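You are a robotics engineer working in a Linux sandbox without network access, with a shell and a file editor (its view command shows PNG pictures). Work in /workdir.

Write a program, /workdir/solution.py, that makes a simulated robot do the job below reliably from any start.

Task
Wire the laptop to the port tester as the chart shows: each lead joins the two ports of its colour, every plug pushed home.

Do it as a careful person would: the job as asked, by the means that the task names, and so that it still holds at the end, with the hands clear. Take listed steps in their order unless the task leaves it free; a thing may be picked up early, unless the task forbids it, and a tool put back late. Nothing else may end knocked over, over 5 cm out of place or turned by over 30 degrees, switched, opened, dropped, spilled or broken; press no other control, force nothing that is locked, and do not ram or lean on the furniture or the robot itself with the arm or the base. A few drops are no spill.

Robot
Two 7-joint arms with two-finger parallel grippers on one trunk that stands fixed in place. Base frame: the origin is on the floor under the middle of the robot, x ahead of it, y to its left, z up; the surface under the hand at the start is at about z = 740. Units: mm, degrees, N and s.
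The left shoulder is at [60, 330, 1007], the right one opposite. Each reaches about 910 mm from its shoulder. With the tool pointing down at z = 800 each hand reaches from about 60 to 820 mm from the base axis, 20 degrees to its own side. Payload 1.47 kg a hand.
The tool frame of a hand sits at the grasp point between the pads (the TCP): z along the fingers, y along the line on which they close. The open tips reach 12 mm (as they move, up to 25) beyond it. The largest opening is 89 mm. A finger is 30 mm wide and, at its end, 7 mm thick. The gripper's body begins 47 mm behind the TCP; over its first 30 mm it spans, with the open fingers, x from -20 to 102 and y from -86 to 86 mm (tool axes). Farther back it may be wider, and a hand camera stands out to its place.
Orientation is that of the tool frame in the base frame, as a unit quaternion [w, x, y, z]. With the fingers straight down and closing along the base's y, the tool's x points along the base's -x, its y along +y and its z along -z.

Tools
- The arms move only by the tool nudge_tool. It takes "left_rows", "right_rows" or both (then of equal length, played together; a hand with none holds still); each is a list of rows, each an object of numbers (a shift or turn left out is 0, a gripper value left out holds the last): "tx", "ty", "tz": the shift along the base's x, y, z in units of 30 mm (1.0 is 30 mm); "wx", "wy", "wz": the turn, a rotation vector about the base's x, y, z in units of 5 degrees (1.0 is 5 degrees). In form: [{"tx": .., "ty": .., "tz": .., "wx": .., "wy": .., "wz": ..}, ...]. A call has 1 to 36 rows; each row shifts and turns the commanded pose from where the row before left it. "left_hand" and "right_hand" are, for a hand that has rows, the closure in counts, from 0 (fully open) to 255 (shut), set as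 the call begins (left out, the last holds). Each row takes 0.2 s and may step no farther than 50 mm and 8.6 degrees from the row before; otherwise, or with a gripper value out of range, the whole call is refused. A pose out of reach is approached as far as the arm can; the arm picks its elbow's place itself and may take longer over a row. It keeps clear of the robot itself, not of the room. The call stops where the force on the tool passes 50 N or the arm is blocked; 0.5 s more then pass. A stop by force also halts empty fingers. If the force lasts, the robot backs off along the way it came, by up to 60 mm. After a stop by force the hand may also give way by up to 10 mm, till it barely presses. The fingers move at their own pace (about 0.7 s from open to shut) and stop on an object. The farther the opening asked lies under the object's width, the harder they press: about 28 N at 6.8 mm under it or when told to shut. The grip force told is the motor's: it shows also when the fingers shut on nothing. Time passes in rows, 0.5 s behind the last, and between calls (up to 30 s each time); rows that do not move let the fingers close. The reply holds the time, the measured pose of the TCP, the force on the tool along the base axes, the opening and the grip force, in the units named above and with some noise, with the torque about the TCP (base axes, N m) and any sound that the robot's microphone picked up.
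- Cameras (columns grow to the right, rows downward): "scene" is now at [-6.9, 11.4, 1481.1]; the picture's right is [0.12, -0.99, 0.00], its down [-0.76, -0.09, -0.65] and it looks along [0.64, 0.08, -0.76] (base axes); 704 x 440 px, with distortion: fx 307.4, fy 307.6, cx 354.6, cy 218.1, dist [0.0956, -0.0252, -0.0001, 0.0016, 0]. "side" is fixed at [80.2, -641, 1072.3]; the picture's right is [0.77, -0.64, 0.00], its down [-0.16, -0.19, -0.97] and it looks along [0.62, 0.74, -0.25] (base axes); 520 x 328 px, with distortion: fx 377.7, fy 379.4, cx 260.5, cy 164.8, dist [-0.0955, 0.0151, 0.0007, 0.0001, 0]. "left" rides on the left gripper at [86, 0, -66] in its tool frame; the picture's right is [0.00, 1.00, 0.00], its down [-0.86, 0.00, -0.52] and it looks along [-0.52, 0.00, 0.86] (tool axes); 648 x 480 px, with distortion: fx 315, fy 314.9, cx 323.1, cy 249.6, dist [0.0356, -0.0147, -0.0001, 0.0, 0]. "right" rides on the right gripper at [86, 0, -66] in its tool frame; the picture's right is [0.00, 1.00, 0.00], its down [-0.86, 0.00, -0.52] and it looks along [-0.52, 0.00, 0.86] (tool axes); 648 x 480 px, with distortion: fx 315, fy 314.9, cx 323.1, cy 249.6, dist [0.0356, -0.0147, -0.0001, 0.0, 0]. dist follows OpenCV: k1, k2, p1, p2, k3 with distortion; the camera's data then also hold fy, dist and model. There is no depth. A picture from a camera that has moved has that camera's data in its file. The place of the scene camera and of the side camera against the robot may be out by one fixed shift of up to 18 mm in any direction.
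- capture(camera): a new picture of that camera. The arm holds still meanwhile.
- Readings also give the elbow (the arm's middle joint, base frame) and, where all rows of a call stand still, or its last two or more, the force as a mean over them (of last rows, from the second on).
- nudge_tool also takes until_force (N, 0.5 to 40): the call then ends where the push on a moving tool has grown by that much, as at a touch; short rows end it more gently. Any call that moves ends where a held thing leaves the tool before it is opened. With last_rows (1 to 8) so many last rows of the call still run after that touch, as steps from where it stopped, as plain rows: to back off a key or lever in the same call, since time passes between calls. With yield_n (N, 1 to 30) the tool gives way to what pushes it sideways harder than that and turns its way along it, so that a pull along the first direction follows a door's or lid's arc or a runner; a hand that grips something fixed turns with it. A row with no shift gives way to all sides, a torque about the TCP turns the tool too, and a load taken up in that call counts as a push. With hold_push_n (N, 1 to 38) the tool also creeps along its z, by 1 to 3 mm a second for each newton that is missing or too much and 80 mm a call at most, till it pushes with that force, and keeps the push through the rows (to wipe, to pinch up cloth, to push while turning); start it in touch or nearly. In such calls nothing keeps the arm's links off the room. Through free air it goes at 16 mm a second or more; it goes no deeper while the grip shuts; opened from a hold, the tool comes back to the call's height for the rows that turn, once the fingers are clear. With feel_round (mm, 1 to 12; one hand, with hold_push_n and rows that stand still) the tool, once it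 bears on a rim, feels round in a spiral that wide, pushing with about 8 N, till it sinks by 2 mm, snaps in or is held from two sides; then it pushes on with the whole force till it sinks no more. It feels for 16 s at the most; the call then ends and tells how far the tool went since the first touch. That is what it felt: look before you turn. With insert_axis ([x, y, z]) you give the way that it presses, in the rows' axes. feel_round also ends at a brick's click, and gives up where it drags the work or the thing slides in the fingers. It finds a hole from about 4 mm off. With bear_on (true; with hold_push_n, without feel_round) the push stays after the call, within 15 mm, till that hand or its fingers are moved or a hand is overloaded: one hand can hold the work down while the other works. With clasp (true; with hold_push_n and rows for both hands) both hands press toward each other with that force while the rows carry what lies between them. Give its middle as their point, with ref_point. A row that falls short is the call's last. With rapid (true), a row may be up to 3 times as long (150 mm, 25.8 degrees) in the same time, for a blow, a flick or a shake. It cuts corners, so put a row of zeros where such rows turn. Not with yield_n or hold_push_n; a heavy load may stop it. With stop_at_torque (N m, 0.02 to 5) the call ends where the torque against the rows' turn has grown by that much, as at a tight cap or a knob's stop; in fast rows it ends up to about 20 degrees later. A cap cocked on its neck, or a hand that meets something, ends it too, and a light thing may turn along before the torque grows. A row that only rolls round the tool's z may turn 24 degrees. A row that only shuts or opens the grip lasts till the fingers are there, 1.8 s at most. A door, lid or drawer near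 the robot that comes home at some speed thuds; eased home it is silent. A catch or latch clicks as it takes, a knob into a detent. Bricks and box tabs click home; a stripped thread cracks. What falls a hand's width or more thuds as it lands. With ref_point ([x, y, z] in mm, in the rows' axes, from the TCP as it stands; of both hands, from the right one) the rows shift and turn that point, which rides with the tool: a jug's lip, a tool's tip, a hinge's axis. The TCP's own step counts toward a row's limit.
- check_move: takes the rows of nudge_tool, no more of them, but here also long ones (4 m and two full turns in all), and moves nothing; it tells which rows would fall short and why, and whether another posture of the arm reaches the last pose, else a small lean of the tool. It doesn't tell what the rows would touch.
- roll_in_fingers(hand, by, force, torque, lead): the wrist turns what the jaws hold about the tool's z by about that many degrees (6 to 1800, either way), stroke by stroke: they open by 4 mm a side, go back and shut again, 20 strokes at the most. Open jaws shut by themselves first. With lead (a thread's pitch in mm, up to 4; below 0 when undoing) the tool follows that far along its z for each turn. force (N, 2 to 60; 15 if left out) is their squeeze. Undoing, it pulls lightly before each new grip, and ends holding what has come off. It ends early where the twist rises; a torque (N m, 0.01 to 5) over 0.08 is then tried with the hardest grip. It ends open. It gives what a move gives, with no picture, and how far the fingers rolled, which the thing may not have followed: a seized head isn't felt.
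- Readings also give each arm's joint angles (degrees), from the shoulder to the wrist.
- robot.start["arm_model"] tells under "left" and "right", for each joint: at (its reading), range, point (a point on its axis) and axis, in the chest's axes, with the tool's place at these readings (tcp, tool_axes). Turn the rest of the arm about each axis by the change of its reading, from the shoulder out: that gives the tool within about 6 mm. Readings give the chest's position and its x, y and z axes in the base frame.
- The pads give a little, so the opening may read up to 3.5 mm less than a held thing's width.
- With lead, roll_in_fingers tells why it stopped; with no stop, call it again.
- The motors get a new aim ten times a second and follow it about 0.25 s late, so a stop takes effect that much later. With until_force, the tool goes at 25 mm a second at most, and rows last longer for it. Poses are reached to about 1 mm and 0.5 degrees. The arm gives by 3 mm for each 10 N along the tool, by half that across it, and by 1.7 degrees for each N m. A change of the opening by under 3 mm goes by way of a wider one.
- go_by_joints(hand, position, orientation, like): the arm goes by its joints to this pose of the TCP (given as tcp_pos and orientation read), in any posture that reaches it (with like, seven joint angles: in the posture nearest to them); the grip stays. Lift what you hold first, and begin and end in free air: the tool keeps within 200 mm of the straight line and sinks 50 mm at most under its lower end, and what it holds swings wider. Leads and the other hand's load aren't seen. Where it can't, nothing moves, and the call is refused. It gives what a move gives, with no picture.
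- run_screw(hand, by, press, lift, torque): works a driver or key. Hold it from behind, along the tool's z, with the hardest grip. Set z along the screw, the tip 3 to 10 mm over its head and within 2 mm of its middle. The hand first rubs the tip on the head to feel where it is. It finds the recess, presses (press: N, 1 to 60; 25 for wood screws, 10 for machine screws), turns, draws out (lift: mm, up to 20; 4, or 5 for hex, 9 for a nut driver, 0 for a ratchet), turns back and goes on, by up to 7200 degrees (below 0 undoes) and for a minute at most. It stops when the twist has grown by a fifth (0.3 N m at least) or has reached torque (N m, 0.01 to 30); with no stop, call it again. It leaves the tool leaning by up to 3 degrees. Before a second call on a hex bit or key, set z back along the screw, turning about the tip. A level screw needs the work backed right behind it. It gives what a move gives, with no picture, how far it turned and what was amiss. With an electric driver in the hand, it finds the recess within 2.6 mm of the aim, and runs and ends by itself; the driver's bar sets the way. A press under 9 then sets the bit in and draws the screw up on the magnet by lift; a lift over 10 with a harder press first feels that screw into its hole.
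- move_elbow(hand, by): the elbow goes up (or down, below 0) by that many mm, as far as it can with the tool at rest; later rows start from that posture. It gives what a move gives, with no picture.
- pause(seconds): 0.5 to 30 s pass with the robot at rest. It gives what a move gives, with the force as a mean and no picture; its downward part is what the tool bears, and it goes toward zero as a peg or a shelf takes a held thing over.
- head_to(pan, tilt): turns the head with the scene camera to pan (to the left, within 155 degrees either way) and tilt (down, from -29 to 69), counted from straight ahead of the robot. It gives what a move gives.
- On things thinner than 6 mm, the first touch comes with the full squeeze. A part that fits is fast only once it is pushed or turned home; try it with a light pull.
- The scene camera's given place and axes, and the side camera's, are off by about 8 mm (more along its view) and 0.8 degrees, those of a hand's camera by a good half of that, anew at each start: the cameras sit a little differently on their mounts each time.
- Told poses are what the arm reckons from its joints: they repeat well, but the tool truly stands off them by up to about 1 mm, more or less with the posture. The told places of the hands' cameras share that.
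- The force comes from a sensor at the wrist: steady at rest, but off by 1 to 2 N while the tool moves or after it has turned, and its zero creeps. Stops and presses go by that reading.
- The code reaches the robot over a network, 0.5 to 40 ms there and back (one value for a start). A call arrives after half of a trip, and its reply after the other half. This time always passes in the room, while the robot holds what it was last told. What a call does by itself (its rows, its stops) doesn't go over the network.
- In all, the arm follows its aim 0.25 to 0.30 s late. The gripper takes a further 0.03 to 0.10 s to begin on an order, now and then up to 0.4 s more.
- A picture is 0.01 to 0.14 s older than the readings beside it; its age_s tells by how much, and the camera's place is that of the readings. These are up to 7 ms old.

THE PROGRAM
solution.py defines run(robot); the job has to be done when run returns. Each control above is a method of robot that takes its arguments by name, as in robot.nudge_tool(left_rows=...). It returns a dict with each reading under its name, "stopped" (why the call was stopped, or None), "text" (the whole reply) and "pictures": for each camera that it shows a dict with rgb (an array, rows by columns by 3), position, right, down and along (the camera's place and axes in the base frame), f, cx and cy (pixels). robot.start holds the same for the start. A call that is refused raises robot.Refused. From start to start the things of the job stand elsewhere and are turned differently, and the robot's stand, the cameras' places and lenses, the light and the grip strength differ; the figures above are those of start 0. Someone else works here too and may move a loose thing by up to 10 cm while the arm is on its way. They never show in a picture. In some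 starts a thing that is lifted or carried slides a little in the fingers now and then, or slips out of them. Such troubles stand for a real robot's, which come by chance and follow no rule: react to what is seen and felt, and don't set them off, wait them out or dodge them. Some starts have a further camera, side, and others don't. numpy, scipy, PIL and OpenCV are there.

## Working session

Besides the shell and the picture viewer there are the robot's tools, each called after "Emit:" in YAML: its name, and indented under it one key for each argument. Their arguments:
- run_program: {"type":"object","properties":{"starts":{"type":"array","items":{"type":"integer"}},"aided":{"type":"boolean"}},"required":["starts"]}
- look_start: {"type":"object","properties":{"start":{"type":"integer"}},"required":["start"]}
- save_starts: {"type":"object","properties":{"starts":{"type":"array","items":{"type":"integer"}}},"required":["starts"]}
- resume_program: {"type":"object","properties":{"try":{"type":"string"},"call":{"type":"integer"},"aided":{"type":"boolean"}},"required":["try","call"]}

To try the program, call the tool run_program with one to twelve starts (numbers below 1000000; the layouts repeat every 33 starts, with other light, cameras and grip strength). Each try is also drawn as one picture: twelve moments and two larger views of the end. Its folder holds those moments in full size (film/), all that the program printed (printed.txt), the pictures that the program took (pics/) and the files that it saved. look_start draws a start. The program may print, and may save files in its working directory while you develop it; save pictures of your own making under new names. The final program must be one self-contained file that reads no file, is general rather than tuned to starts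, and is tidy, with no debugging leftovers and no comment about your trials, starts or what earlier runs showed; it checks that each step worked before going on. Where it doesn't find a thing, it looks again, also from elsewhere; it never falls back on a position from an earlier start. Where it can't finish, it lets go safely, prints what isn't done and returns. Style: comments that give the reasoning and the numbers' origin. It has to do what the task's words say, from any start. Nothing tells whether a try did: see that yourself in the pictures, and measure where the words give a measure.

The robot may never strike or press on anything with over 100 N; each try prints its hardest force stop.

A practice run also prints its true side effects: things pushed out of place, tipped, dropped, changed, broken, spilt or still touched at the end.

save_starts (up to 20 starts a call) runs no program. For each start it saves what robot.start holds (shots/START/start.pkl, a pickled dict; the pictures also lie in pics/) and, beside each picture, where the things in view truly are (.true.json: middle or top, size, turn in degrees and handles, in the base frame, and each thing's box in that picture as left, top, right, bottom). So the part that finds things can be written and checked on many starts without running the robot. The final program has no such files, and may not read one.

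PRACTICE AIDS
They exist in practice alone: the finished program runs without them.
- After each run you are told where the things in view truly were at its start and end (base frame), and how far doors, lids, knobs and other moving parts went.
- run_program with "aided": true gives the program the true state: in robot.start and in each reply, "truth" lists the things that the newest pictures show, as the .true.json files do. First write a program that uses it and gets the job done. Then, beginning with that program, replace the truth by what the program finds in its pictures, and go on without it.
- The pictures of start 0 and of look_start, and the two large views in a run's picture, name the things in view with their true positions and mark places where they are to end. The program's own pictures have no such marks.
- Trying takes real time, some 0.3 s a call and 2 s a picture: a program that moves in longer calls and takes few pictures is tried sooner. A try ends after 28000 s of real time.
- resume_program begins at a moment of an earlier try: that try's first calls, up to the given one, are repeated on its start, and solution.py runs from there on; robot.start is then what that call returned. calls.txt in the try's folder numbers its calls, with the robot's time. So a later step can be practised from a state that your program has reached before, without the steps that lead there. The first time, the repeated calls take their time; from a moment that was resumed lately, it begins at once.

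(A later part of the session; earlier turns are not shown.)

```bash
cd /workdir && wc -l src/*.py && cat src/a_head.py src/b_view.py src/c_rig.py
```

```text
   99 src/a_head.py
   92 src/b_view.py
  124 src/c_rig.py
  266 src/d_plug.py
  175 src/e_arm.py
  219 src/f_table.py
  505 src/g_job.py
   41 src/z_debug.py
 1521 total
"""Wire the laptop to the port tester: seven leads, each between the two ports of its colour.

Units: mm, degrees, N. A heading is a direction on the table, counted from the base's x to its y.
"""
from collections import namedtuple
from functools import lru_cache
from itertools import permutations

import cv2
import numpy as np
from scipy.ndimage import gaussian_filter1d, map_coordinates
from scipy.optimize import least_squares
from scipy.spatial.transform import Rotation

# ----------------------------------------------------------------------------------------------
# The parts. Sizes are measured in hand-camera pictures, hue and saturation after white balance.
# ----------------------------------------------------------------------------------------------

Kind = namedtuple("Kind", "hue sat length width height tip round")
KINDS = {
    "purple": Kind(272, 0.50, 28.0, 20.0, 11.0, 9.0, False),  # HDMI
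    "yellow": Kind(48, 0.78, 28.0, 12.0, 12.0, 10.0, True),   # power barrel
    "white": Kind(None, 0.0, 28.0, 16.0, 10.0, 9.0, False),   # USB-A
    "blue": Kind(221, 0.65, 28.0, 15.0, 13.0, 13.0, False),   # network
    "green": Kind(133, 0.58, 28.0, 10.5, 10.5, 12.0, True),   # audio jack
    "red": Kind(3, 0.72, 28.0, 16.0, 10.0, 9.0, False),       # USB-A
    "orange": Kind(24, 0.75, 28.0, 13.0, 8.0, 7.0, False),    # USB-C
}
RELIEF = 8.0     # the cone between a plug's body and its cable
CABLE = 260.0    # between the two cones
CABLE_Z = 3.0    # the middle of a cable that lies on the table

# The ports from left to right, as the chart shows them.
ROWS = {
    "tester": ("purple", "yellow", "white", "blue", "green", "red", "orange"),
    "laptop": ("yellow", "blue", "purple", "red", "white", "orange", "green"),
}
# The rig's frame: origin on the table under the tester's middle port, x into the ports, z up.
PITCH = 42.0
ROW_MIDDLE = {"tester": (0.0, 0.0, 26.0), "laptop": (80.0, 21.0, 66.0)}
TESTER_BOX = ((0.0, 300.0), (-155.0, 176.0), (0.0, 50.4))
LAPTOP_BOX = ((80.0, 300.0), (-144.0, 166.0), (50.4, 92.0))
STRIP = 215.0       # from the table's front edge to the tester
LOOP_REACH = 110.0  # how far the loop of a finished lead stands out before the tester

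TABLE_Z = 740.0                          # from the robot's description; refined by touch
CAMERA_AT = np.array([86.0, 0.0, -66.0])  # the hand camera in the tool frame, as described
CAMERA_AXES = np.array([[0.0, 1.0, 0.0], [-0.8559, 0.0, -0.5172], [-0.5172, 0.0, 0.8559]])
FINGER_REACH = 25.3                      # tips beyond the TCP at openings of 8 to 30 mm
FINGER_HALF = 15.0                       # half a finger's width
GRIP = -6.0                              # along a plug from its middle: its shoulder stands 5 mm proud
NOSE_GRIP = 13.0                         # by its front half, good only for drawing it out of a corner
UP = np.array([0.0, 0.0, 1.0])
FLIP = np.diag([-1.0, 1.0, -1.0])  # between the tool frame and the hand frame (x ahead, z up)


def port_y(row, colour):
    return ROW_MIDDLE[row][1] + PITCH * (3 - ROWS[row].index(colour))


def turn(axis, degrees):
    return Rotation.from_euler(axis, degrees, degrees=True).as_matrix()


def toward(heading):
    angle = np.radians(heading)
    return np.stack([np.cos(angle), np.sin(angle), 0.0 * angle], -1)


def heading_of(vector):
    return np.degrees(np.arctan2(vector[..., 1], vector[..., 0]))


def wrap(degrees):
    return (degrees + 180.0) % 360.0 - 180.0


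def tool_axes(heading, lean=0.0):
    """Fingers down, the camera behind them looking along heading; lean swings the tips ahead."""
    return turn("z", heading) @ turn("y", -lean) @ FLIP


def corners(box):
    return np.array([(x, y, z) for x in box[0] for y in box[1] for z in box[2]], float)


def sample(image, uv):
    """A one-channel image at fractional (column, row) places."""
    return map_coordinates(image, [uv[..., 1], uv[..., 0]], order=1, mode="nearest")


def peak(values, index):
    """The place of the maximum near index, to a fraction of a step (by a parabola)."""
    if not 0 < index < len(values) - 1:
        return float(index)
    a, b, c = values[index - 1:index + 2]
    return index + float(np.clip(0.5 * (a - c) / min(a - 2 * b + c, -1e-9), -1, 1))


# ----------------------------------------------------------------------------------------------
# Pictures
# ----------------------------------------------------------------------------------------------

class View:
    """A hand camera's picture with its geometry, tied to the TCP as the arm reads it."""

    def __init__(self, picture, tcp, opening, mount, cast):
        self.picture = picture
        self.rgb = picture["rgb"].astype(np.float32) / np.float32(cast)
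        self.focal = np.array([picture["f"], picture.get("fy", picture["f"])], float)
        self.middle = np.array([picture["cx"], picture["cy"]], float)
        self.dist = np.array(picture.get("dist", np.zeros(5)), float)
        self.told_axes = np.array([picture["right"], picture["down"], picture["along"]], float)
        self.tcp, self.tool_axes = tcp, self.told_axes.T @ CAMERA_AXES
        self.told_place = tcp + self.tool_axes @ CAMERA_AT
        self.remount(mount)
        self.free = np.ones(self.rgb.shape[:2], np.uint8)
        self._mask_fingers(opening)
        self.hsv = cv2.split(cv2.cvtColor(cv2.GaussianBlur(self.rgb, (0, 0), 0.6), cv2.COLOR_RGB2HSV))
        self._likeness = {}

    def remount(self, mount):
        """Correct the told camera pose by a shift and a turn, both in the camera's own axes."""
        self.place = self.told_place + mount[:3] @ self.told_axes
        self.axes = Rotation.from_rotvec(mount[3:], degrees=True).as_matrix().T @ self.told_axes

    def _mask_fingers(self, opening):
        """A finger is 7 mm thick at its tip and widens in steps toward the linkage."""
        reach = np.interp(opening, (30, 54, 89), (FINGER_REACH, 22.2, 12.3))
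        for side in (-1, 1):
            for thick, back in ((8, 0), (15, 18), (36, 42)):
                box = ((-16, 16), (side * opening / 2, side * (opening / 2 + thick)), (-47, reach - back + 1))
                self.fill(self.free, self.tcp + corners(box) @ self.tool_axes.T, 0)

    def project(self, points):
        seen = (np.asarray(points, float) - self.place) @ self.axes.T
        depth = np.maximum(seen[..., 2], 1.0)
        x, y = seen[..., 0] / depth, seen[..., 1] / depth
        k1, k2, p1, p2, k3 = self.dist
        r2 = np.minimum(x * x + y * y, 2.6)  # the lens model folds back beyond the picture's corners
        radial = 1 + r2 * (k1 + r2 * (k2 + r2 * k3))
        bent = np.stack([x * radial + 2 * p1 * x * y + p2 * (r2 + 2 * x * x),
                         y * radial + 2 * p2 * x * y + p1 * (r2 + 2 * y * y)], -1)
        return np.clip(bent * self.focal + self.middle, -5000, 5000)

    def fill(self, mask, points, value):
        """Paint the outline of a convex body into mask."""
        cv2.fillConvexPoly(mask, cv2.convexHull(np.round(self.project(points)).astype(np.int32)), value)

    def shows(self, uv, mask=None):
        """Which places lie in the picture and are not behind a finger."""
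        mask = self.free if mask is None else mask
        return map_coordinates(mask, [uv[..., 1], uv[..., 0]], order=0, mode="constant") > 0

    def likeness(self, colour):
        """For each pixel, how much it looks like a lead of that colour: 0 to about 1."""
        if colour not in self._likeness:
            hue, sat, value = self.hsv
            kind = KINDS[colour]
            if kind.hue is None:
                # White is 1.2 to 1.5 times as bright as the grey table around it.
                grey = value * (1 - sat / 2)
                small = cv2.resize(np.clip(grey, 0, 255), None, fx=0.25, fy=0.25, interpolation=cv2.INTER_AREA)
                plain = cv2.resize(((sat < 0.15) & (grey > 60) & (self.free > 0)).astype(np.float32),
                                   small.shape[::-1], interpolation=cv2.INTER_AREA) > 0.95
                small = cv2.inpaint(small.astype(np.uint8), (~plain).astype(np.uint8), 3, cv2.INPAINT_TELEA)
                table = cv2.resize(cv2.medianBlur(small, 27).astype(np.float32), grey.shape[::-1])
                span = np.clip(0.7 * (255 - table), 12, np.maximum(0.33 * table, 12))
                like = np.clip((grey - table) / span, 0, 1.2) * np.clip((0.27 - sat) / 0.1, 0, 1)
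            else:
                # Red, orange and yellow are only 21 to 24 degrees of hue apart; the others have room.
                room = 11.0 if kind.hue < 60 else 26.0
                like = (np.clip((room - np.abs(wrap(hue - kind.hue))) / (0.3 * room), 0, 1)
                        * np.clip(sat / kind.sat, 0, 1.2) * np.clip((value * sat - 8) / 12, 0, 1))
                if colour == "yellow":
                    like *= np.clip((sat - 0.22) / 0.15, 0, 1)  # the floor has that hue, up to a saturation of 0.25
            self._likeness[colour] = like.astype(np.float32)
        return self._likeness[colour]


def colour_cast(view, y_middle):
    """The tint that a camera gives the grey table, taken from the strip before the rig."""
    x, y = np.meshgrid(np.arange(420.0, 600.0, 6.0), y_middle + np.arange(-300.0, 300.0, 6.0))
    uv = view.project(np.stack([x, y, np.full_like(x, TABLE_Z)], -1))
    uv = uv[view.shows(uv)].astype(int)
    if len(uv) < 100:
        return np.ones(3)
    colours = view.picture["rgb"][uv[:, 1], uv[:, 0]] + 1.0
    return np.median(colours / colours.mean(1, keepdims=True), 0)


# ----------------------------------------------------------------------------------------------
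# The rig: the tester with the laptop clamped on top. Its coloured patches also calibrate the cameras.
# ----------------------------------------------------------------------------------------------

Patch = namedtuple("Patch", "colour middle upright width height")
PATCHES = (
    [Patch(c, np.add(ROW_MIDDLE["tester"], (0, PITCH * (3 - i), 0)), True, 31.9, 32.0)
     for i, c in enumerate(ROWS["tester"])]
    + [Patch(c, np.add(ROW_MIDDLE["laptop"], (0, PITCH * (3 - i), 0)), True, 29.8, 23.5)
       for i, c in enumerate(ROWS["laptop"])]
    # The labels on the tester's top are printed a little closer together than the ports.
    + [Patch(c, np.array([13.55, 0.15 + 41.23 * (3 - i), 50.4]), False, 31.1, 17.6)
       for i, c in enumerate(ROWS["tester"])]
)


class Rig:
    def __init__(self, x, y, z, heading):
        self.origin = np.array([x, y, z], float)
        self.heading = float(heading)
        self.axes = turn("z", heading)

    def at(self, points):
        return self.origin + np.asarray(points, float) @ self.axes.T

    def local(self, points):
        return (np.asarray(points, float) - self.origin) @ self.axes

    def port(self, row, colour):
        return self.at(np.add(ROW_MIDDLE[row], (0, PITCH * (3 - ROWS[row].index(colour)), 0)))


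def search_rig(view, xs, ys, headings):
    """The rig pose among those given that puts most patches on their colour, and their number."""
    x, y, heading = (a.ravel() for a in np.meshgrid(xs, ys, headings))
    cos, sin = np.cos(np.radians(heading)), np.sin(np.radians(heading))
    score = np.zeros(len(x))
    for patch in PATCHES:
        if patch.colour != "white":
            px, py, pz = patch.middle
            uv = view.project(np.stack([x + cos * px - sin * py, y + sin * px + cos * py,
                                        np.full(len(x), TABLE_Z + pz)], -1))
            strong = cv2.GaussianBlur((view.likeness(patch.colour) > 0.6).astype(np.float32), (0, 0), 2.5)
            score += sample(strong, uv) * view.shows(uv)
    best = score.argmax()
    return Rig(x[best], y[best], TABLE_Z, heading[best]), score[best]


def patch_axes(rig, patch):
    """Across the patch, along its height and out of it."""
    x, y, z = rig.axes.T
    return (y, z, -x) if patch.upright else (y, x, z)


def common_shift(view, rig, reach=24):
    """The shift in pixels that lays the expected patches best on their colours."""
    shifts = np.stack(np.meshgrid(*[np.arange(-reach, reach + 1.0)] * 2), -1).reshape(-1, 1, 2)
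    score = -0.001 * np.linalg.norm(shifts[:, 0], axis=1)
    for patch in PATCHES:
        if patch.colour != "white":
            across, along, _ = patch_axes(rig, patch)
            spots = [a * patch.width * across + b * patch.height * along
                     for a in (-0.45, -0.3, 0.3, 0.45) for b in (-0.45, -0.3, 0.3, 0.45)]
            uv = view.project(rig.at(patch.middle) + spots) + shifts
            score += (sample(view.likeness(patch.colour), uv) * view.shows(uv)).mean(1)
    return shifts[score.argmax(), 0]


def measure_patches(view, rig, shift=(0.0, 0.0)):
    """(place on the rig, pixel) for each patch whose four edges show where they should."""
    found = []
    step, margin = 0.25, 4.0
    for patch in PATCHES:
        across, along, out = patch_axes(rig, patch)
        middle = rig.at(patch.middle)
        if (view.place - middle) @ out < 0.35 * np.linalg.norm(view.place - middle):
            continue
        a = np.arange(-patch.width / 2 - margin, patch.width / 2 + margin, step)
        b = np.arange(-patch.height / 2 - margin, patch.height / 2 + margin, step)
        uv = view.project(middle + a[None, :, None] * across + b[:, None, None] * along) + shift
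        if not view.shows(uv[::4, ::4]).all():
            continue
        flat = cv2.remap(view.rgb, uv.astype(np.float32), None, cv2.INTER_CUBIC)
        offsets = []
        for profile, places, size in ((flat[abs(b) < 0.35 * patch.height].mean(0), a, patch.width),
                                      (flat[:, abs(a) < 0.35 * patch.width].mean(1), b, patch.height)):
            slope = np.linalg.norm(gaussian_filter1d(profile, 1.5, axis=0, order=1), axis=1)
            low, high = (places[0] + step * peak(slope, np.argmax(slope * (abs(places - end) < margin - 0.5)))
                         for end in (-size / 2, size / 2))
            if abs(high - low - size) < 1.1:
                offsets.append((low + high) / 2)
        if len(offsets) == 2:
            found.append((patch.middle, view.project(middle + offsets[0] * across + offsets[1] * along) + shift))
    return found


def calibrate(views, rig):
    """Fit the camera's seat on the hand and the rig's pose to views taken from several sides.

    Gives the mount, the rig and the share of the measured patches that agree with them.
    """
    state = np.r_[np.zeros(6), rig.origin, rig.heading]
    table = rig.origin[2]
    spread = np.array([5.0, 5.0, 5.0, 0.6, 0.6, 0.6])  # how far a hand camera is said to sit off

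    def misfit(state):
        errors = [0.3 * state[:6] / spread, [10 * (state[8] - table)]]
        for view, found in zip(views, seen):
            view.remount(state[:6])
            if found:
                places, pixels = map(np.array, zip(*found))
                errors.append((view.project(Rig(*state[6:]).at(places)) - pixels).ravel())
        return np.concatenate(errors)

    for rough in (True, True, False, False):
        rig = Rig(*state[6:])
        seen = [measure_patches(view, rig, common_shift(view, rig) if rough else (0.0, 0.0)) for view in views]
        state = least_squares(misfit, state, loss="soft_l1" if rough else "cauchy", f_scale=0.5).x
        errors = misfit(state)[7:].reshape(-1, 2)
    good = np.linalg.norm(errors, axis=1) < 1.0
    note("calib", [len(f) for f in seen], np.median(abs(errors)), state)
    return state[:6], Rig(*state[6:]), good.sum() / max(len(good), 25)
```

```bash
cd /workdir && cat src/d_plug.py src/e_arm.py
```

```text
# ----------------------------------------------------------------------------------------------
# Finding and measuring plugs
# ----------------------------------------------------------------------------------------------

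class Plug:
    """A plug's pose: the middle of its body, the heading of its tip, the tip's rise, its roll."""

    def __init__(self, colour, pose, quality=0.0):
        self.colour, self.kind = colour, KINDS[colour]
        self.pose = np.array(pose, float)
        self.middle = self.pose[:3]
        self.heading, self.rise, self.roll = self.pose[3:]
        self.axes = Rotation.from_euler("ZYX", (self.heading, -self.rise, self.roll), degrees=True).as_matrix()
        self.quality = quality

    def at(self, points):
        return self.middle + np.asarray(points, float) @ self.axes.T

    def along(self, distances):
        return self.middle + np.multiply.outer(distances, self.axes[:, 0])

    @property
    def tip(self):
        return self.along(self.kind.length / 2 + self.kind.tip)

    def outline(self):
        """The corners, in its own frame, of what shows in its colour.

        Of a white plug only the top is brighter than the table. A round one is an eight-sided prism.
        """
        kind = self.kind
        if kind.round:
            section = [toward(22.5 + 45 * i)[:2] * kind.width / 2 / np.cos(np.pi / 8) for i in range(8)]
        else:
            levels = (1,) if kind.hue is None else (-1, 1)
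            section = [(y * kind.width / 2, z * kind.height / 2) for y in (-1, 1) for z in levels]
        return np.array([(x * kind.length / 2, y, z) for x in (-1, 1) for y, z in section])


class Plan:
    """A map of a level plane, one cell a millimetre: rows go along x and columns along y."""

    def __init__(self, x_range, y_range):
        self.corner = np.array([x_range[0], y_range[0]], float)
        self.x, self.y = np.meshgrid(np.arange(*x_range), np.arange(*y_range), indexing="ij")

    def pixels(self, view, z):
        return view.project(np.stack([self.x, self.y, np.full(self.x.shape, z)], -1)).astype(np.float32)

    def read(self, layer, points):
        cells = np.asarray(points, float)[..., :2] - self.corner
        return map_coordinates(layer, cells.reshape(-1, 2).T, order=1).reshape(cells.shape[:-1])[()]


def flatten(image, pixels):
    return cv2.remap(image, pixels, None, cv2.INTER_LINEAR)


def disc(diameter):
    return cv2.getStructuringElement(cv2.MORPH_ELLIPSE, (int(diameter) | 1,) * 2)


def shown_above(kind):
    """How far over a plug's middle its colour shows: of a white one, that is the top."""
    return kind.height / 2 if kind.hue is None else 0.0


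@lru_cache(maxsize=None)
def plug_template(kind, heading, reach=36):
    """Weights for a plan: colour on the body and on the cone behind it, none beside or before it."""
    x, y = np.mgrid[-reach:reach + 1, -reach:reach + 1]
    cos, sin, _ = toward(heading)
    ahead, aside = x * cos + y * sin, np.abs(y * cos - x * sin)
    half_length, half_width = kind.length / 2, kind.width / 2
    body = (abs(ahead) < half_length) & (aside < half_width)
    cone = (-ahead > half_length + 3) & (-ahead < half_length + 16) & (aside < 2)
    ring = (abs(ahead) < half_length + 12) & (aside < half_width + 7)
    ring &= ((abs(ahead) > half_length + 3) | (aside > half_width + 2)) & ((ahead > 0) | (aside > 5))
    nose = ring & (ahead > 0) & (aside < 3)
    return (body / body.sum() + 0.2 * (cone / cone.sum() - nose / nose.sum()) - ring / ring.sum()).astype(np.float32)


def spot_lumps(view, colour, plan, floor, usable):
    """Where the colour is thicker than a cable, taking it to lie at the height floor."""
    kind = KINDS[colour]
    z = floor + kind.height / 2
    like = np.minimum(flatten(view.likeness(colour) * usable, plan.pixels(view, z + shown_above(kind))), 1.0)
    # Blurring by a third of the body's width keeps a plug and thins a cable out. What has over
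    # four times a plug's area is a cloth, a tray or some such thing.
    bulk = cv2.GaussianBlur(like, (0, 0), 0.33 * kind.width)
    _, labels = cv2.connectedComponents(np.uint8(cv2.GaussianBlur(like, (0, 0), 7) > 0.3))
    large = (np.bincount(labels.ravel()) > 4 * kind.length * (kind.width + 4))[labels] & (labels > 0)
    bulk[share(large, 15) > 1e-3] = 0
    lumps = []
    while bulk.max() > 0.42 and len(lumps) < 8:
        row, column = np.unravel_index(bulk.argmax(), bulk.shape)
        lumps.append(np.r_[plan.corner + (row, column), z])
        cv2.circle(bulk, (int(column), int(row)), 24, 0, -1)
    return lumps


def match_plug(view, colour, place, usable):
    """The level plug near place that the view bears out best."""
    kind, reach = KINDS[colour], 54
    plan = Plan(*[(round(c) - reach, round(c) + reach + 1) for c in place[:2]])
    like = np.minimum(flatten(view.likeness(colour) * usable, plan.pixels(view, place[2] + shown_above(kind))), 1.0)
    scores = {heading: cv2.matchTemplate(like, plug_template(kind, heading), cv2.TM_CCORR) for heading in range(0, 360, 6)}
    heading = max(scores, key=lambda h: scores[h].max())
    best = scores[heading]
    cell = np.array(np.unravel_index(best.argmax(), best.shape)) + reach - len(best) // 2
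    return Plug(colour, (*(plan.corner + cell), place[2], heading, 0, 0), best.max())


def trace_outline(view, plug, reach):
    """Follow the plug's expected outline and look within reach pixels for where its colour ends.

    Gives the outline's points in the plug's frame, their outward normals in the picture, the edge
    found for each and how much the likeness drops there.
    """
    model = plug.outline()
    uv = view.project(plug.at(model))
    hull = cv2.convexHull(uv.astype(np.float32), returnPoints=False).ravel()
    points, normals = [np.zeros((0, 3))], [np.zeros((0, 2))]
    for i, j in zip(hull, np.roll(hull, -1)):
        side = uv[j] - uv[i]
        count = int(np.linalg.norm(side) / 2.0)
        if count:
            normal = np.array([side[1], -side[0]]) / np.linalg.norm(side)
            # The ends are left out, since the corners are rounded.
            share = 0.1 + 0.8 * (np.arange(count) + 0.5) / count
            points.append(model[i] + share[:, None] * (model[j] - model[i]))
            normals.append(np.tile(normal * np.sign(normal @ (uv[i] - uv.mean(0))), (count, 1)))
    points, normals = np.concatenate(points), np.concatenate(normals)
    uv = view.project(plug.at(points))
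    # Where the cone and the cable cross the outline there is no edge.
    tail = view.project(plug.along(-plug.kind.length / 2 - np.arange(0.0, 2 * RELIEF)))
    scale = view.focal[0] / max((plug.middle - view.place) @ view.axes[2], 1.0)
    clear = (np.linalg.norm(uv[:, None] - tail, axis=2).min(1) > 3.8 * scale) & view.shows(uv)
    points, normals, uv = points[clear], normals[clear], uv[clear]

    offsets = np.arange(-reach - 2.0, reach + 2.01, 0.5)
    profiles = sample(view.likeness(plug.colour), uv[:, None] + offsets[:, None] * normals[:, None])
    slopes = -gaussian_filter1d(profiles, 1.0, axis=1, order=1)
    best = np.argmax(slopes * np.exp(-0.5 * (offsets / reach) ** 2) * (abs(offsets) <= reach), axis=1)
    places = offsets[0] + 0.5 * np.array([peak(slope, i) for slope, i in zip(slopes, best)])
    rows = np.arange(len(best))
    drop = profiles[rows, np.maximum(best - 4, 0)] - profiles[rows, np.minimum(best + 4, len(offsets) - 1)]
    return points, normals, uv + places[:, None] * normals, drop


def fit_plug(views, plug, freedom, reaches=(7.0, 4.0, 2.5)):
    """Lay the plug's outline on the edges in the views. freedom: how far each number may be off.

    The result's quality is the share of the outline that lies within a pixel of a clear edge.
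    """
    prior, freedom = plug.pose, np.maximum(freedom, 1e-3)
    state = np.zeros(7)  # the pose's change in units of freedom, and how much blur swells the outline

    def misfit(state):
        moved = Plug(plug.colour, prior + state[:6] * freedom)
        return [((view.project(moved.at(points)) - edges) * normals).sum(1) + 0.3 * state[6]
                for view, (points, normals, edges, _) in zip(views, traces)]

    def cost(state):
        errors = np.concatenate(misfit(state))
        # Stray edges count less and less; neighbouring points share their errors, hence the 0.7.
        return np.r_[0.7 * weights * np.sign(errors) * np.sqrt(np.log1p((errors / 0.6) ** 2)), state]

    for reach in reaches:
        traces = [trace_outline(view, plug, reach) for view in views]
        weights = np.clip((np.concatenate([trace[3] for trace in traces]) - 0.15) / 0.25, 0, 1)
        state = least_squares(cost, state, xtol=1e-3, ftol=1e-3, max_nfev=15).x
        plug = Plug(plug.colour, prior + state[:6] * freedom)
    plug.quality = float(np.sum(weights * (abs(np.concatenate(misfit(state))) < 1.0)) / max(len(weights), 10))
    return plug


def locate_plug(views, colour, lump, usable):
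    """The whole pose of a lump in the first view, from two views: its cable may hold a plug up or tilt it."""
    kind = KINDS[colour]
    ray = lump + shown_above(kind) * UP - views[0].place
    middles = lump + np.outer(np.arange(0.0, 106.0, 2.0) / ray[2], ray)
    window = np.mgrid[-20:21, -20:21, 0:1].reshape(3, -1).T + shown_above(kind) * UP
    a, b = (np.minimum(sample(view.likeness(colour), view.project(middles[:, None] + window)), 1) for view in views)
    overlap = np.minimum(a, b).sum(1) / (np.maximum(a, b).sum(1) + 1)
    rough = match_plug(views[0], colour, middles[overlap.argmax()], usable)
    best = Plug(colour, rough.pose)
    for rise, roll in ((0, 0), (-20, 0), (20, 0), (-40, 0), (0, 35), (0, -35), (0, 90)):
        if rough.quality > 0.4 and best.quality < 0.88 and not (roll and kind.round):
            plug = fit_plug(views, Plug(colour, (*rough.pose[:4], rise, roll)), (5, 5, 5, 12, 15, 0 if kind.round else 15))
            if plug.quality > best.quality + 0.03:
                best = plug
    return best


def rims(kind):
    """Points on three cross edges of the body: front top, rear bottom and rear top (beside the cone).

    They are set in by 0.3 mm, since the edges are rounded.
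    """
    length, width, height = kind.length / 2 - 0.3, kind.width / 2, kind.height / 2 - 0.3

    def rim(x, inner, up):
        return [(x, side * y, up * (np.sqrt(width ** 2 - y ** 2) - 0.3 if kind.round else height))
                for y in np.linspace(inner, width - 1, 5) for side in (-1, 1)]

    return np.array([rim(length, 0.5, 1), rim(-length, 3.6, -1), rim(-length, 3.6, 1)])


def steps_at(view, kind, points):
    """How much lighter, and how much more of a plug's colour, the picture gets downward across each rim.

    The logarithm makes a step in the shade count as much as one in the light.
    """
    uv = view.project(points)
    slope = np.gradient(cv2.GaussianBlur(np.log(view.rgb + 12), (0, 0), 0.8), axis=0)
    steps = np.stack([sample(slope[..., channel], uv).mean(-1) for channel in range(3)], -1)
    tint = np.log(cv2.cvtColor(np.float32([[[kind.hue or 0, kind.sat, 1]]]), cv2.COLOR_HSV2RGB)[0, 0])
    tint -= tint.mean()
    return steps.mean(-1), steps @ tint / max(np.linalg.norm(tint), 1e-6)


def plug_in_port(views, plug):
    """By how many mm a plug stands out of the seat given; None if it isn't there at all."""
    kind, outs = plug.kind, np.arange(-2.0, 14.1, 0.25)
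    top = plug.at([(x, y * kind.width, kind.height / 2) for x in range(-12, 3, 2) for y in np.linspace(-0.35, 0.35, 5)])
    # Another lead may hide the plug in one view, but not in all.
    if all(np.mean(sample(view.likeness(plug.colour), view.project(top)) > 0.5) < 0.5 for view in views):
        return None
    score = 0.0
    for view in views:
        light, more = steps_at(view, kind, plug.at(rims(kind) - outs[:, None, None, None] * (1, 0, 0)))
        score += np.sqrt(np.maximum(light[:, 2], 0)) + np.sqrt(np.maximum(more[:, 1], 0))
    # The rear rims are found to 1 mm. The cone and shadows give edges too, so bare metal has to show as well.
    nose = plug.at([(kind.length / 2 - 0.5, y, 1.5) for y in (-1, 0, 1)])
    bare = any(sample(view.likeness(plug.colour), view.project(nose)).mean() < 0.5 for view in views)
    return outs[score.argmax()] if bare and score[outs < 2].max() < 0.75 * score.max() else 0.0


def plug_in_hand(view, held):
    """How a plug sits in the fingers (hand frame), and by how many mm its front differs from held.

    The fingers hide its sides, but its front edge gives its place across the line of sight, and
    its length in the picture gives its rise.
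    """
    kind, frame = held.kind, view.tool_axes @ FLIP
    ray = held.middle - (view.place - view.tcp) @ frame
    across = np.array([-ray[2], 0.0, ray[0]]) / np.hypot(ray[0], ray[2])
    shifts, rises = np.arange(-8.0, 8.1, 0.2), np.arange(-39.0, 30.1, 1.5)
    pivot = np.array([kind.length / 2, 0.0, kind.height / 2])
    fronts = held.at(pivot) + np.outer(shifts, across)
    points = np.array([(rims(kind) - pivot) @ turn("y", -rise).T for rise in rises]) + fronts[:, None, None, None]
    light, more = steps_at(view, kind, view.tcp + points @ frame.T)
    if kind.hue is None:
        # White gets lighter up to its front edge, so that is the first place where it gets darker.
        darker = np.maximum(-light[..., 0], 0)
        earlier = np.maximum.accumulate(np.pad(darker, ((7, 0), (0, 0))), axis=0)[:-7]
        edges, weights, stiffness = (darker - earlier, abs(light[..., 1]), abs(light[..., 2])), (1.5, 0.6, 0.6), 0.008
    else:
        edges, weights, stiffness = (-more[..., 0], more[..., 1], abs(light[..., 2])), (1.0, 1.0, 0.4), 0.002
    score = np.tensordot(weights, np.sqrt(np.maximum(edges, 0)), 1)
    best = np.argmax(score - 0.0015 * shifts[:, None] ** 2 - stiffness * abs(rises - held.rise))
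    i, j = np.unravel_index(best, score.shape)
    return Plug(held.colour, (*(fronts[i] - turn("y", -rises[j]) @ pivot), 0, rises[j], 0), score[i, j]), shifts[i]


# ----------------------------------------------------------------------------------------------
# Moving
# ----------------------------------------------------------------------------------------------

class Arm:
    """One arm with its camera. Rows are relative, so it keeps track of the commanded pose."""

    def __init__(self, body, name):
        self.body, self.name = body, name
        self.side = 1.0 if name == "left" else -1.0
        start = body.robot.start
        self.shoulder = np.add(start["arm_model"][name]["point"][0], start["chest position"])
        self.mount, self.cast, self.rig = np.zeros(6), np.ones(3), None
        self.aim, self.aim_axes = self.place, self.axes
        self.width = self.held = None  # of what it holds: the opening, and a plug's pose in the hand frame

    def read(self, what):
        return self.body.reading[f"{self.name}_{what}"]

    @property
    def place(self):
        return np.array(self.read("tcp_pos"), float)

    @property
    def axes(self):
        return Rotation.from_quat(np.roll(self.read("orientation"), -1)).as_matrix()

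    @property
    def opening(self):
        return self.read("grip_width")

    @property
    def holding(self):
        return self.width is not None and abs(self.opening - self.width) < 1.5

    @property
    def lean(self):
        return np.degrees(np.arcsin(-self.aim_axes[2, 0]))

    @property
    def heading(self):
        return self.wound(heading_of(self.aim_axes[:, 1]) - 90.0, self.aim, self.read("joint angles")[6])

    def wound(self, heading, place, wrist=0.0):
        """heading plus the whole turns that bring the last joint nearest to the angle wrist.

        That joint is at 0 when the hand heads for its own shoulder. Headings counted this way can
        be blended straight: the joint then never has to pass its stops at 175 degrees.
        """
        middle = heading_of(place - self.shoulder) + self.side * (180.0 + wrist)
        return middle + wrap(heading - middle)

    def slack(self, place):
        """How far from stretched the arm is with the fingers down at place (links from arm_model)."""
        offset = np.asarray(place, float) - self.shoulder
        return 648.0 - np.hypot(np.hypot(offset[..., 0], offset[..., 1]) - 76.0, offset[..., 2] + 247.0)

    def within(self, place, margin=10.0):
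        """place, drawn toward the shoulder as far as needed to be in reach."""
        inward = -toward(heading_of(place - self.shoulder))
        return next(place + d * inward for d in np.arange(0.0, 900.0, 4.0) if self.slack(place + d * inward) > margin)

    def bearable(self, heading, place, limit=150.0):
        """The wound heading, cut to what the last joint can do without the elbow swinging out."""
        middle = heading_of(place - self.shoulder) + self.side * 180.0
        return np.clip(heading, middle - limit, middle + limit)

    def reaches(self, tips, heading, margin, limit):
        """Whether the fingertips get there with margin to spare and the last joint within limit."""
        heading = self.wound(heading, tips)
        return (self.slack(tips + FINGER_REACH * UP) > margin) & (self.bearable(heading, tips, limit) == heading)

    def wrist_limit(self, place):
        """Near the last joint's stop the robot swings the elbow out. That is harmless while the upper
        arm leans ahead; where it stands upright, the swing runs on into the shoulder's stop."""
        upright = np.interp(place[2] - self.shoulder[2], (-237, -171, -107, -17, 93), (350, 402, 445, 480, 492))
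        return np.interp(np.linalg.norm((place - self.shoulder)[:2]) - upright, (10, 60), (150, 200))

    def route(self, stops, step=40.0, ramp=2):
        """Poses, one a row, through stops of (place, heading[, lean]), easing in and out over ramp rows."""
        knots = np.array([(*self.aim, self.heading, self.lean)]
                         + [(*s[0], self.bearable(s[1], s[0], self.wrist_limit(s[0])), s[2] if len(s) > 2 else 0.0) for s in stops])
        legs = np.diff(knots, axis=0)
        rows = np.maximum(np.linalg.norm(legs[:, :3], axis=1) / step, np.linalg.norm(legs[:, 3:], axis=1) / 7.8)
        marks = np.r_[0.0, np.cumsum(rows + 1e-6)]
        pace = np.zeros(0)
        while pace.sum() < marks[-1]:
            index = np.arange(len(pace) + 1)
            pace = np.minimum((np.minimum(index, index[::-1]) + 0.7) / ramp, 1.0)
        along = marks[-1] * np.cumsum(pace) / pace.sum()
        poses = np.stack([np.interp(along, marks, column) for column in knots.T], 1)
        return [(pose[:3], tool_axes(pose[3], pose[4])) for pose in poses]

    def go(self, *stops, step=40.0, ramp=2, **options):
        return self.body.play({self: self.route(stops, step, ramp)}, **options)

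    def shift(self, by, step=40.0, **options):
        """Move straight, in even rows, without turning."""
        count = max(1, int(np.ceil(np.linalg.norm(by) / step)))
        poses = [(self.aim + np.multiply(by, i / count), self.aim_axes) for i in range(1, count + 1)]
        return self.body.play({self: poses}, **options)

    def grip(self, opening):
        return self.shift(np.zeros(3), opening=opening, rest=1)

    def unwind(self, place, heading):
        """Go to a pose in the plain posture: elbow up, last joint on the near side of its stops."""
        azimuth = heading_of(place - self.shoulder)
        like = [-self.side * azimuth, 10.0, 0.0, 110.0, 0.0, 60.0, self.side * (heading - azimuth) - 180.0]
        orientation = np.roll(Rotation.from_matrix(tool_axes(heading)).as_quat(), 1)
        try:
            self.body.reading = self.body.robot.go_by_joints(
                hand=self.name, position=list(map(float, place)), orientation=list(map(float, orientation)),
                like=list(map(float, np.clip(like, -175, 175))))
            self.aim, self.aim_axes = self.place, self.axes
        except self.body.robot.Refused:
            note("REFUSED unwind")
            self.go((place, heading))
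        note("unwind", self.name, self.place - place, self.read("joint angles"), self.body.reading["stopped"])

    def look(self):
        picture = self.body.robot.capture(camera=self.name)["pictures"][self.name]
        return View(picture, self.place, self.opening, self.mount, self.cast)


class Body:
    """The robot with its newest readings."""

    def __init__(self, robot):
        self.robot, self.reading = robot, robot.start
        self.told = ""
        self.arms = [Arm(self, "left"), Arm(self, "right")]

    def play(self, routes, opening=None, rest=0, **options):
        """Run each arm's poses together; rest adds still rows. True if nothing stopped them."""
        count = max(map(len, routes.values())) + rest
        self.told = ""
        for first in range(0, count, 36):
            call, paths = dict(options), {}
            for arm, poses in routes.items():
                path = paths[arm] = [(arm.aim, arm.aim_axes)]
                path += [poses[min(i, len(poses) - 1)] for i in range(first, min(first + 36, count))]
                call[f"{arm.name}_rows"] = [row_between(a, b) for a, b in zip(path, path[1:])]
                if opening is not None:
                    call[f"{arm.name}_hand"] = int(np.clip(round((88.9 - opening) * 255 / 88.9), 0, 255))
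            forces = {arm: np.array(arm.read("contact_force")) for arm in routes}
            self.reading = self.robot.nudge_tool(**call)
            self.told += self.reading["text"]
            stopped = bool(self.reading["stopped"])
            for arm, path in paths.items():
                arm.aim, arm.aim_axes = path[-1]
                off = Rotation.from_matrix(arm.axes @ arm.aim_axes.T).as_rotvec(degrees=True)
                trace(arm, off, options)
                lag = arm.place - arm.aim
                astray = np.linalg.norm(lag) > 4.0 or np.linalg.norm(off) > 2.0
                pressing = (arm.read("contact_force") - forces[arm]) @ lag > 7 * np.linalg.norm(lag)
                stopped |= astray
                # A stop or a row out of reach moves the robot's own aim to where the tool is.
                # A tool that presses on something lags behind its aim, which stays.
                # Otherwise the reading scatters round the aim, and only nudges our copy of it.
                trust = 1.0 if self.reading["stopped"] else 0.0 if pressing else 1.0 if astray else 0.25
                arm.aim = arm.aim + trust * lag
                arm.aim_axes = Rotation.from_rotvec(trust * off, degrees=True).as_matrix() @ arm.aim_axes
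            if stopped:
                return False
        return True


def row_between(a, b):
    shift = (b[0] - a[0]) / 30.0
    spin = Rotation.from_matrix(b[1] @ a[1].T).as_rotvec(degrees=True)
    spin *= min(1.0, 8.5 / max(np.linalg.norm(spin), 1e-9)) / 5.0
    return dict(zip(("tx", "ty", "tz", "wx", "wy", "wz"), map(float, (*shift, *spin))))
```

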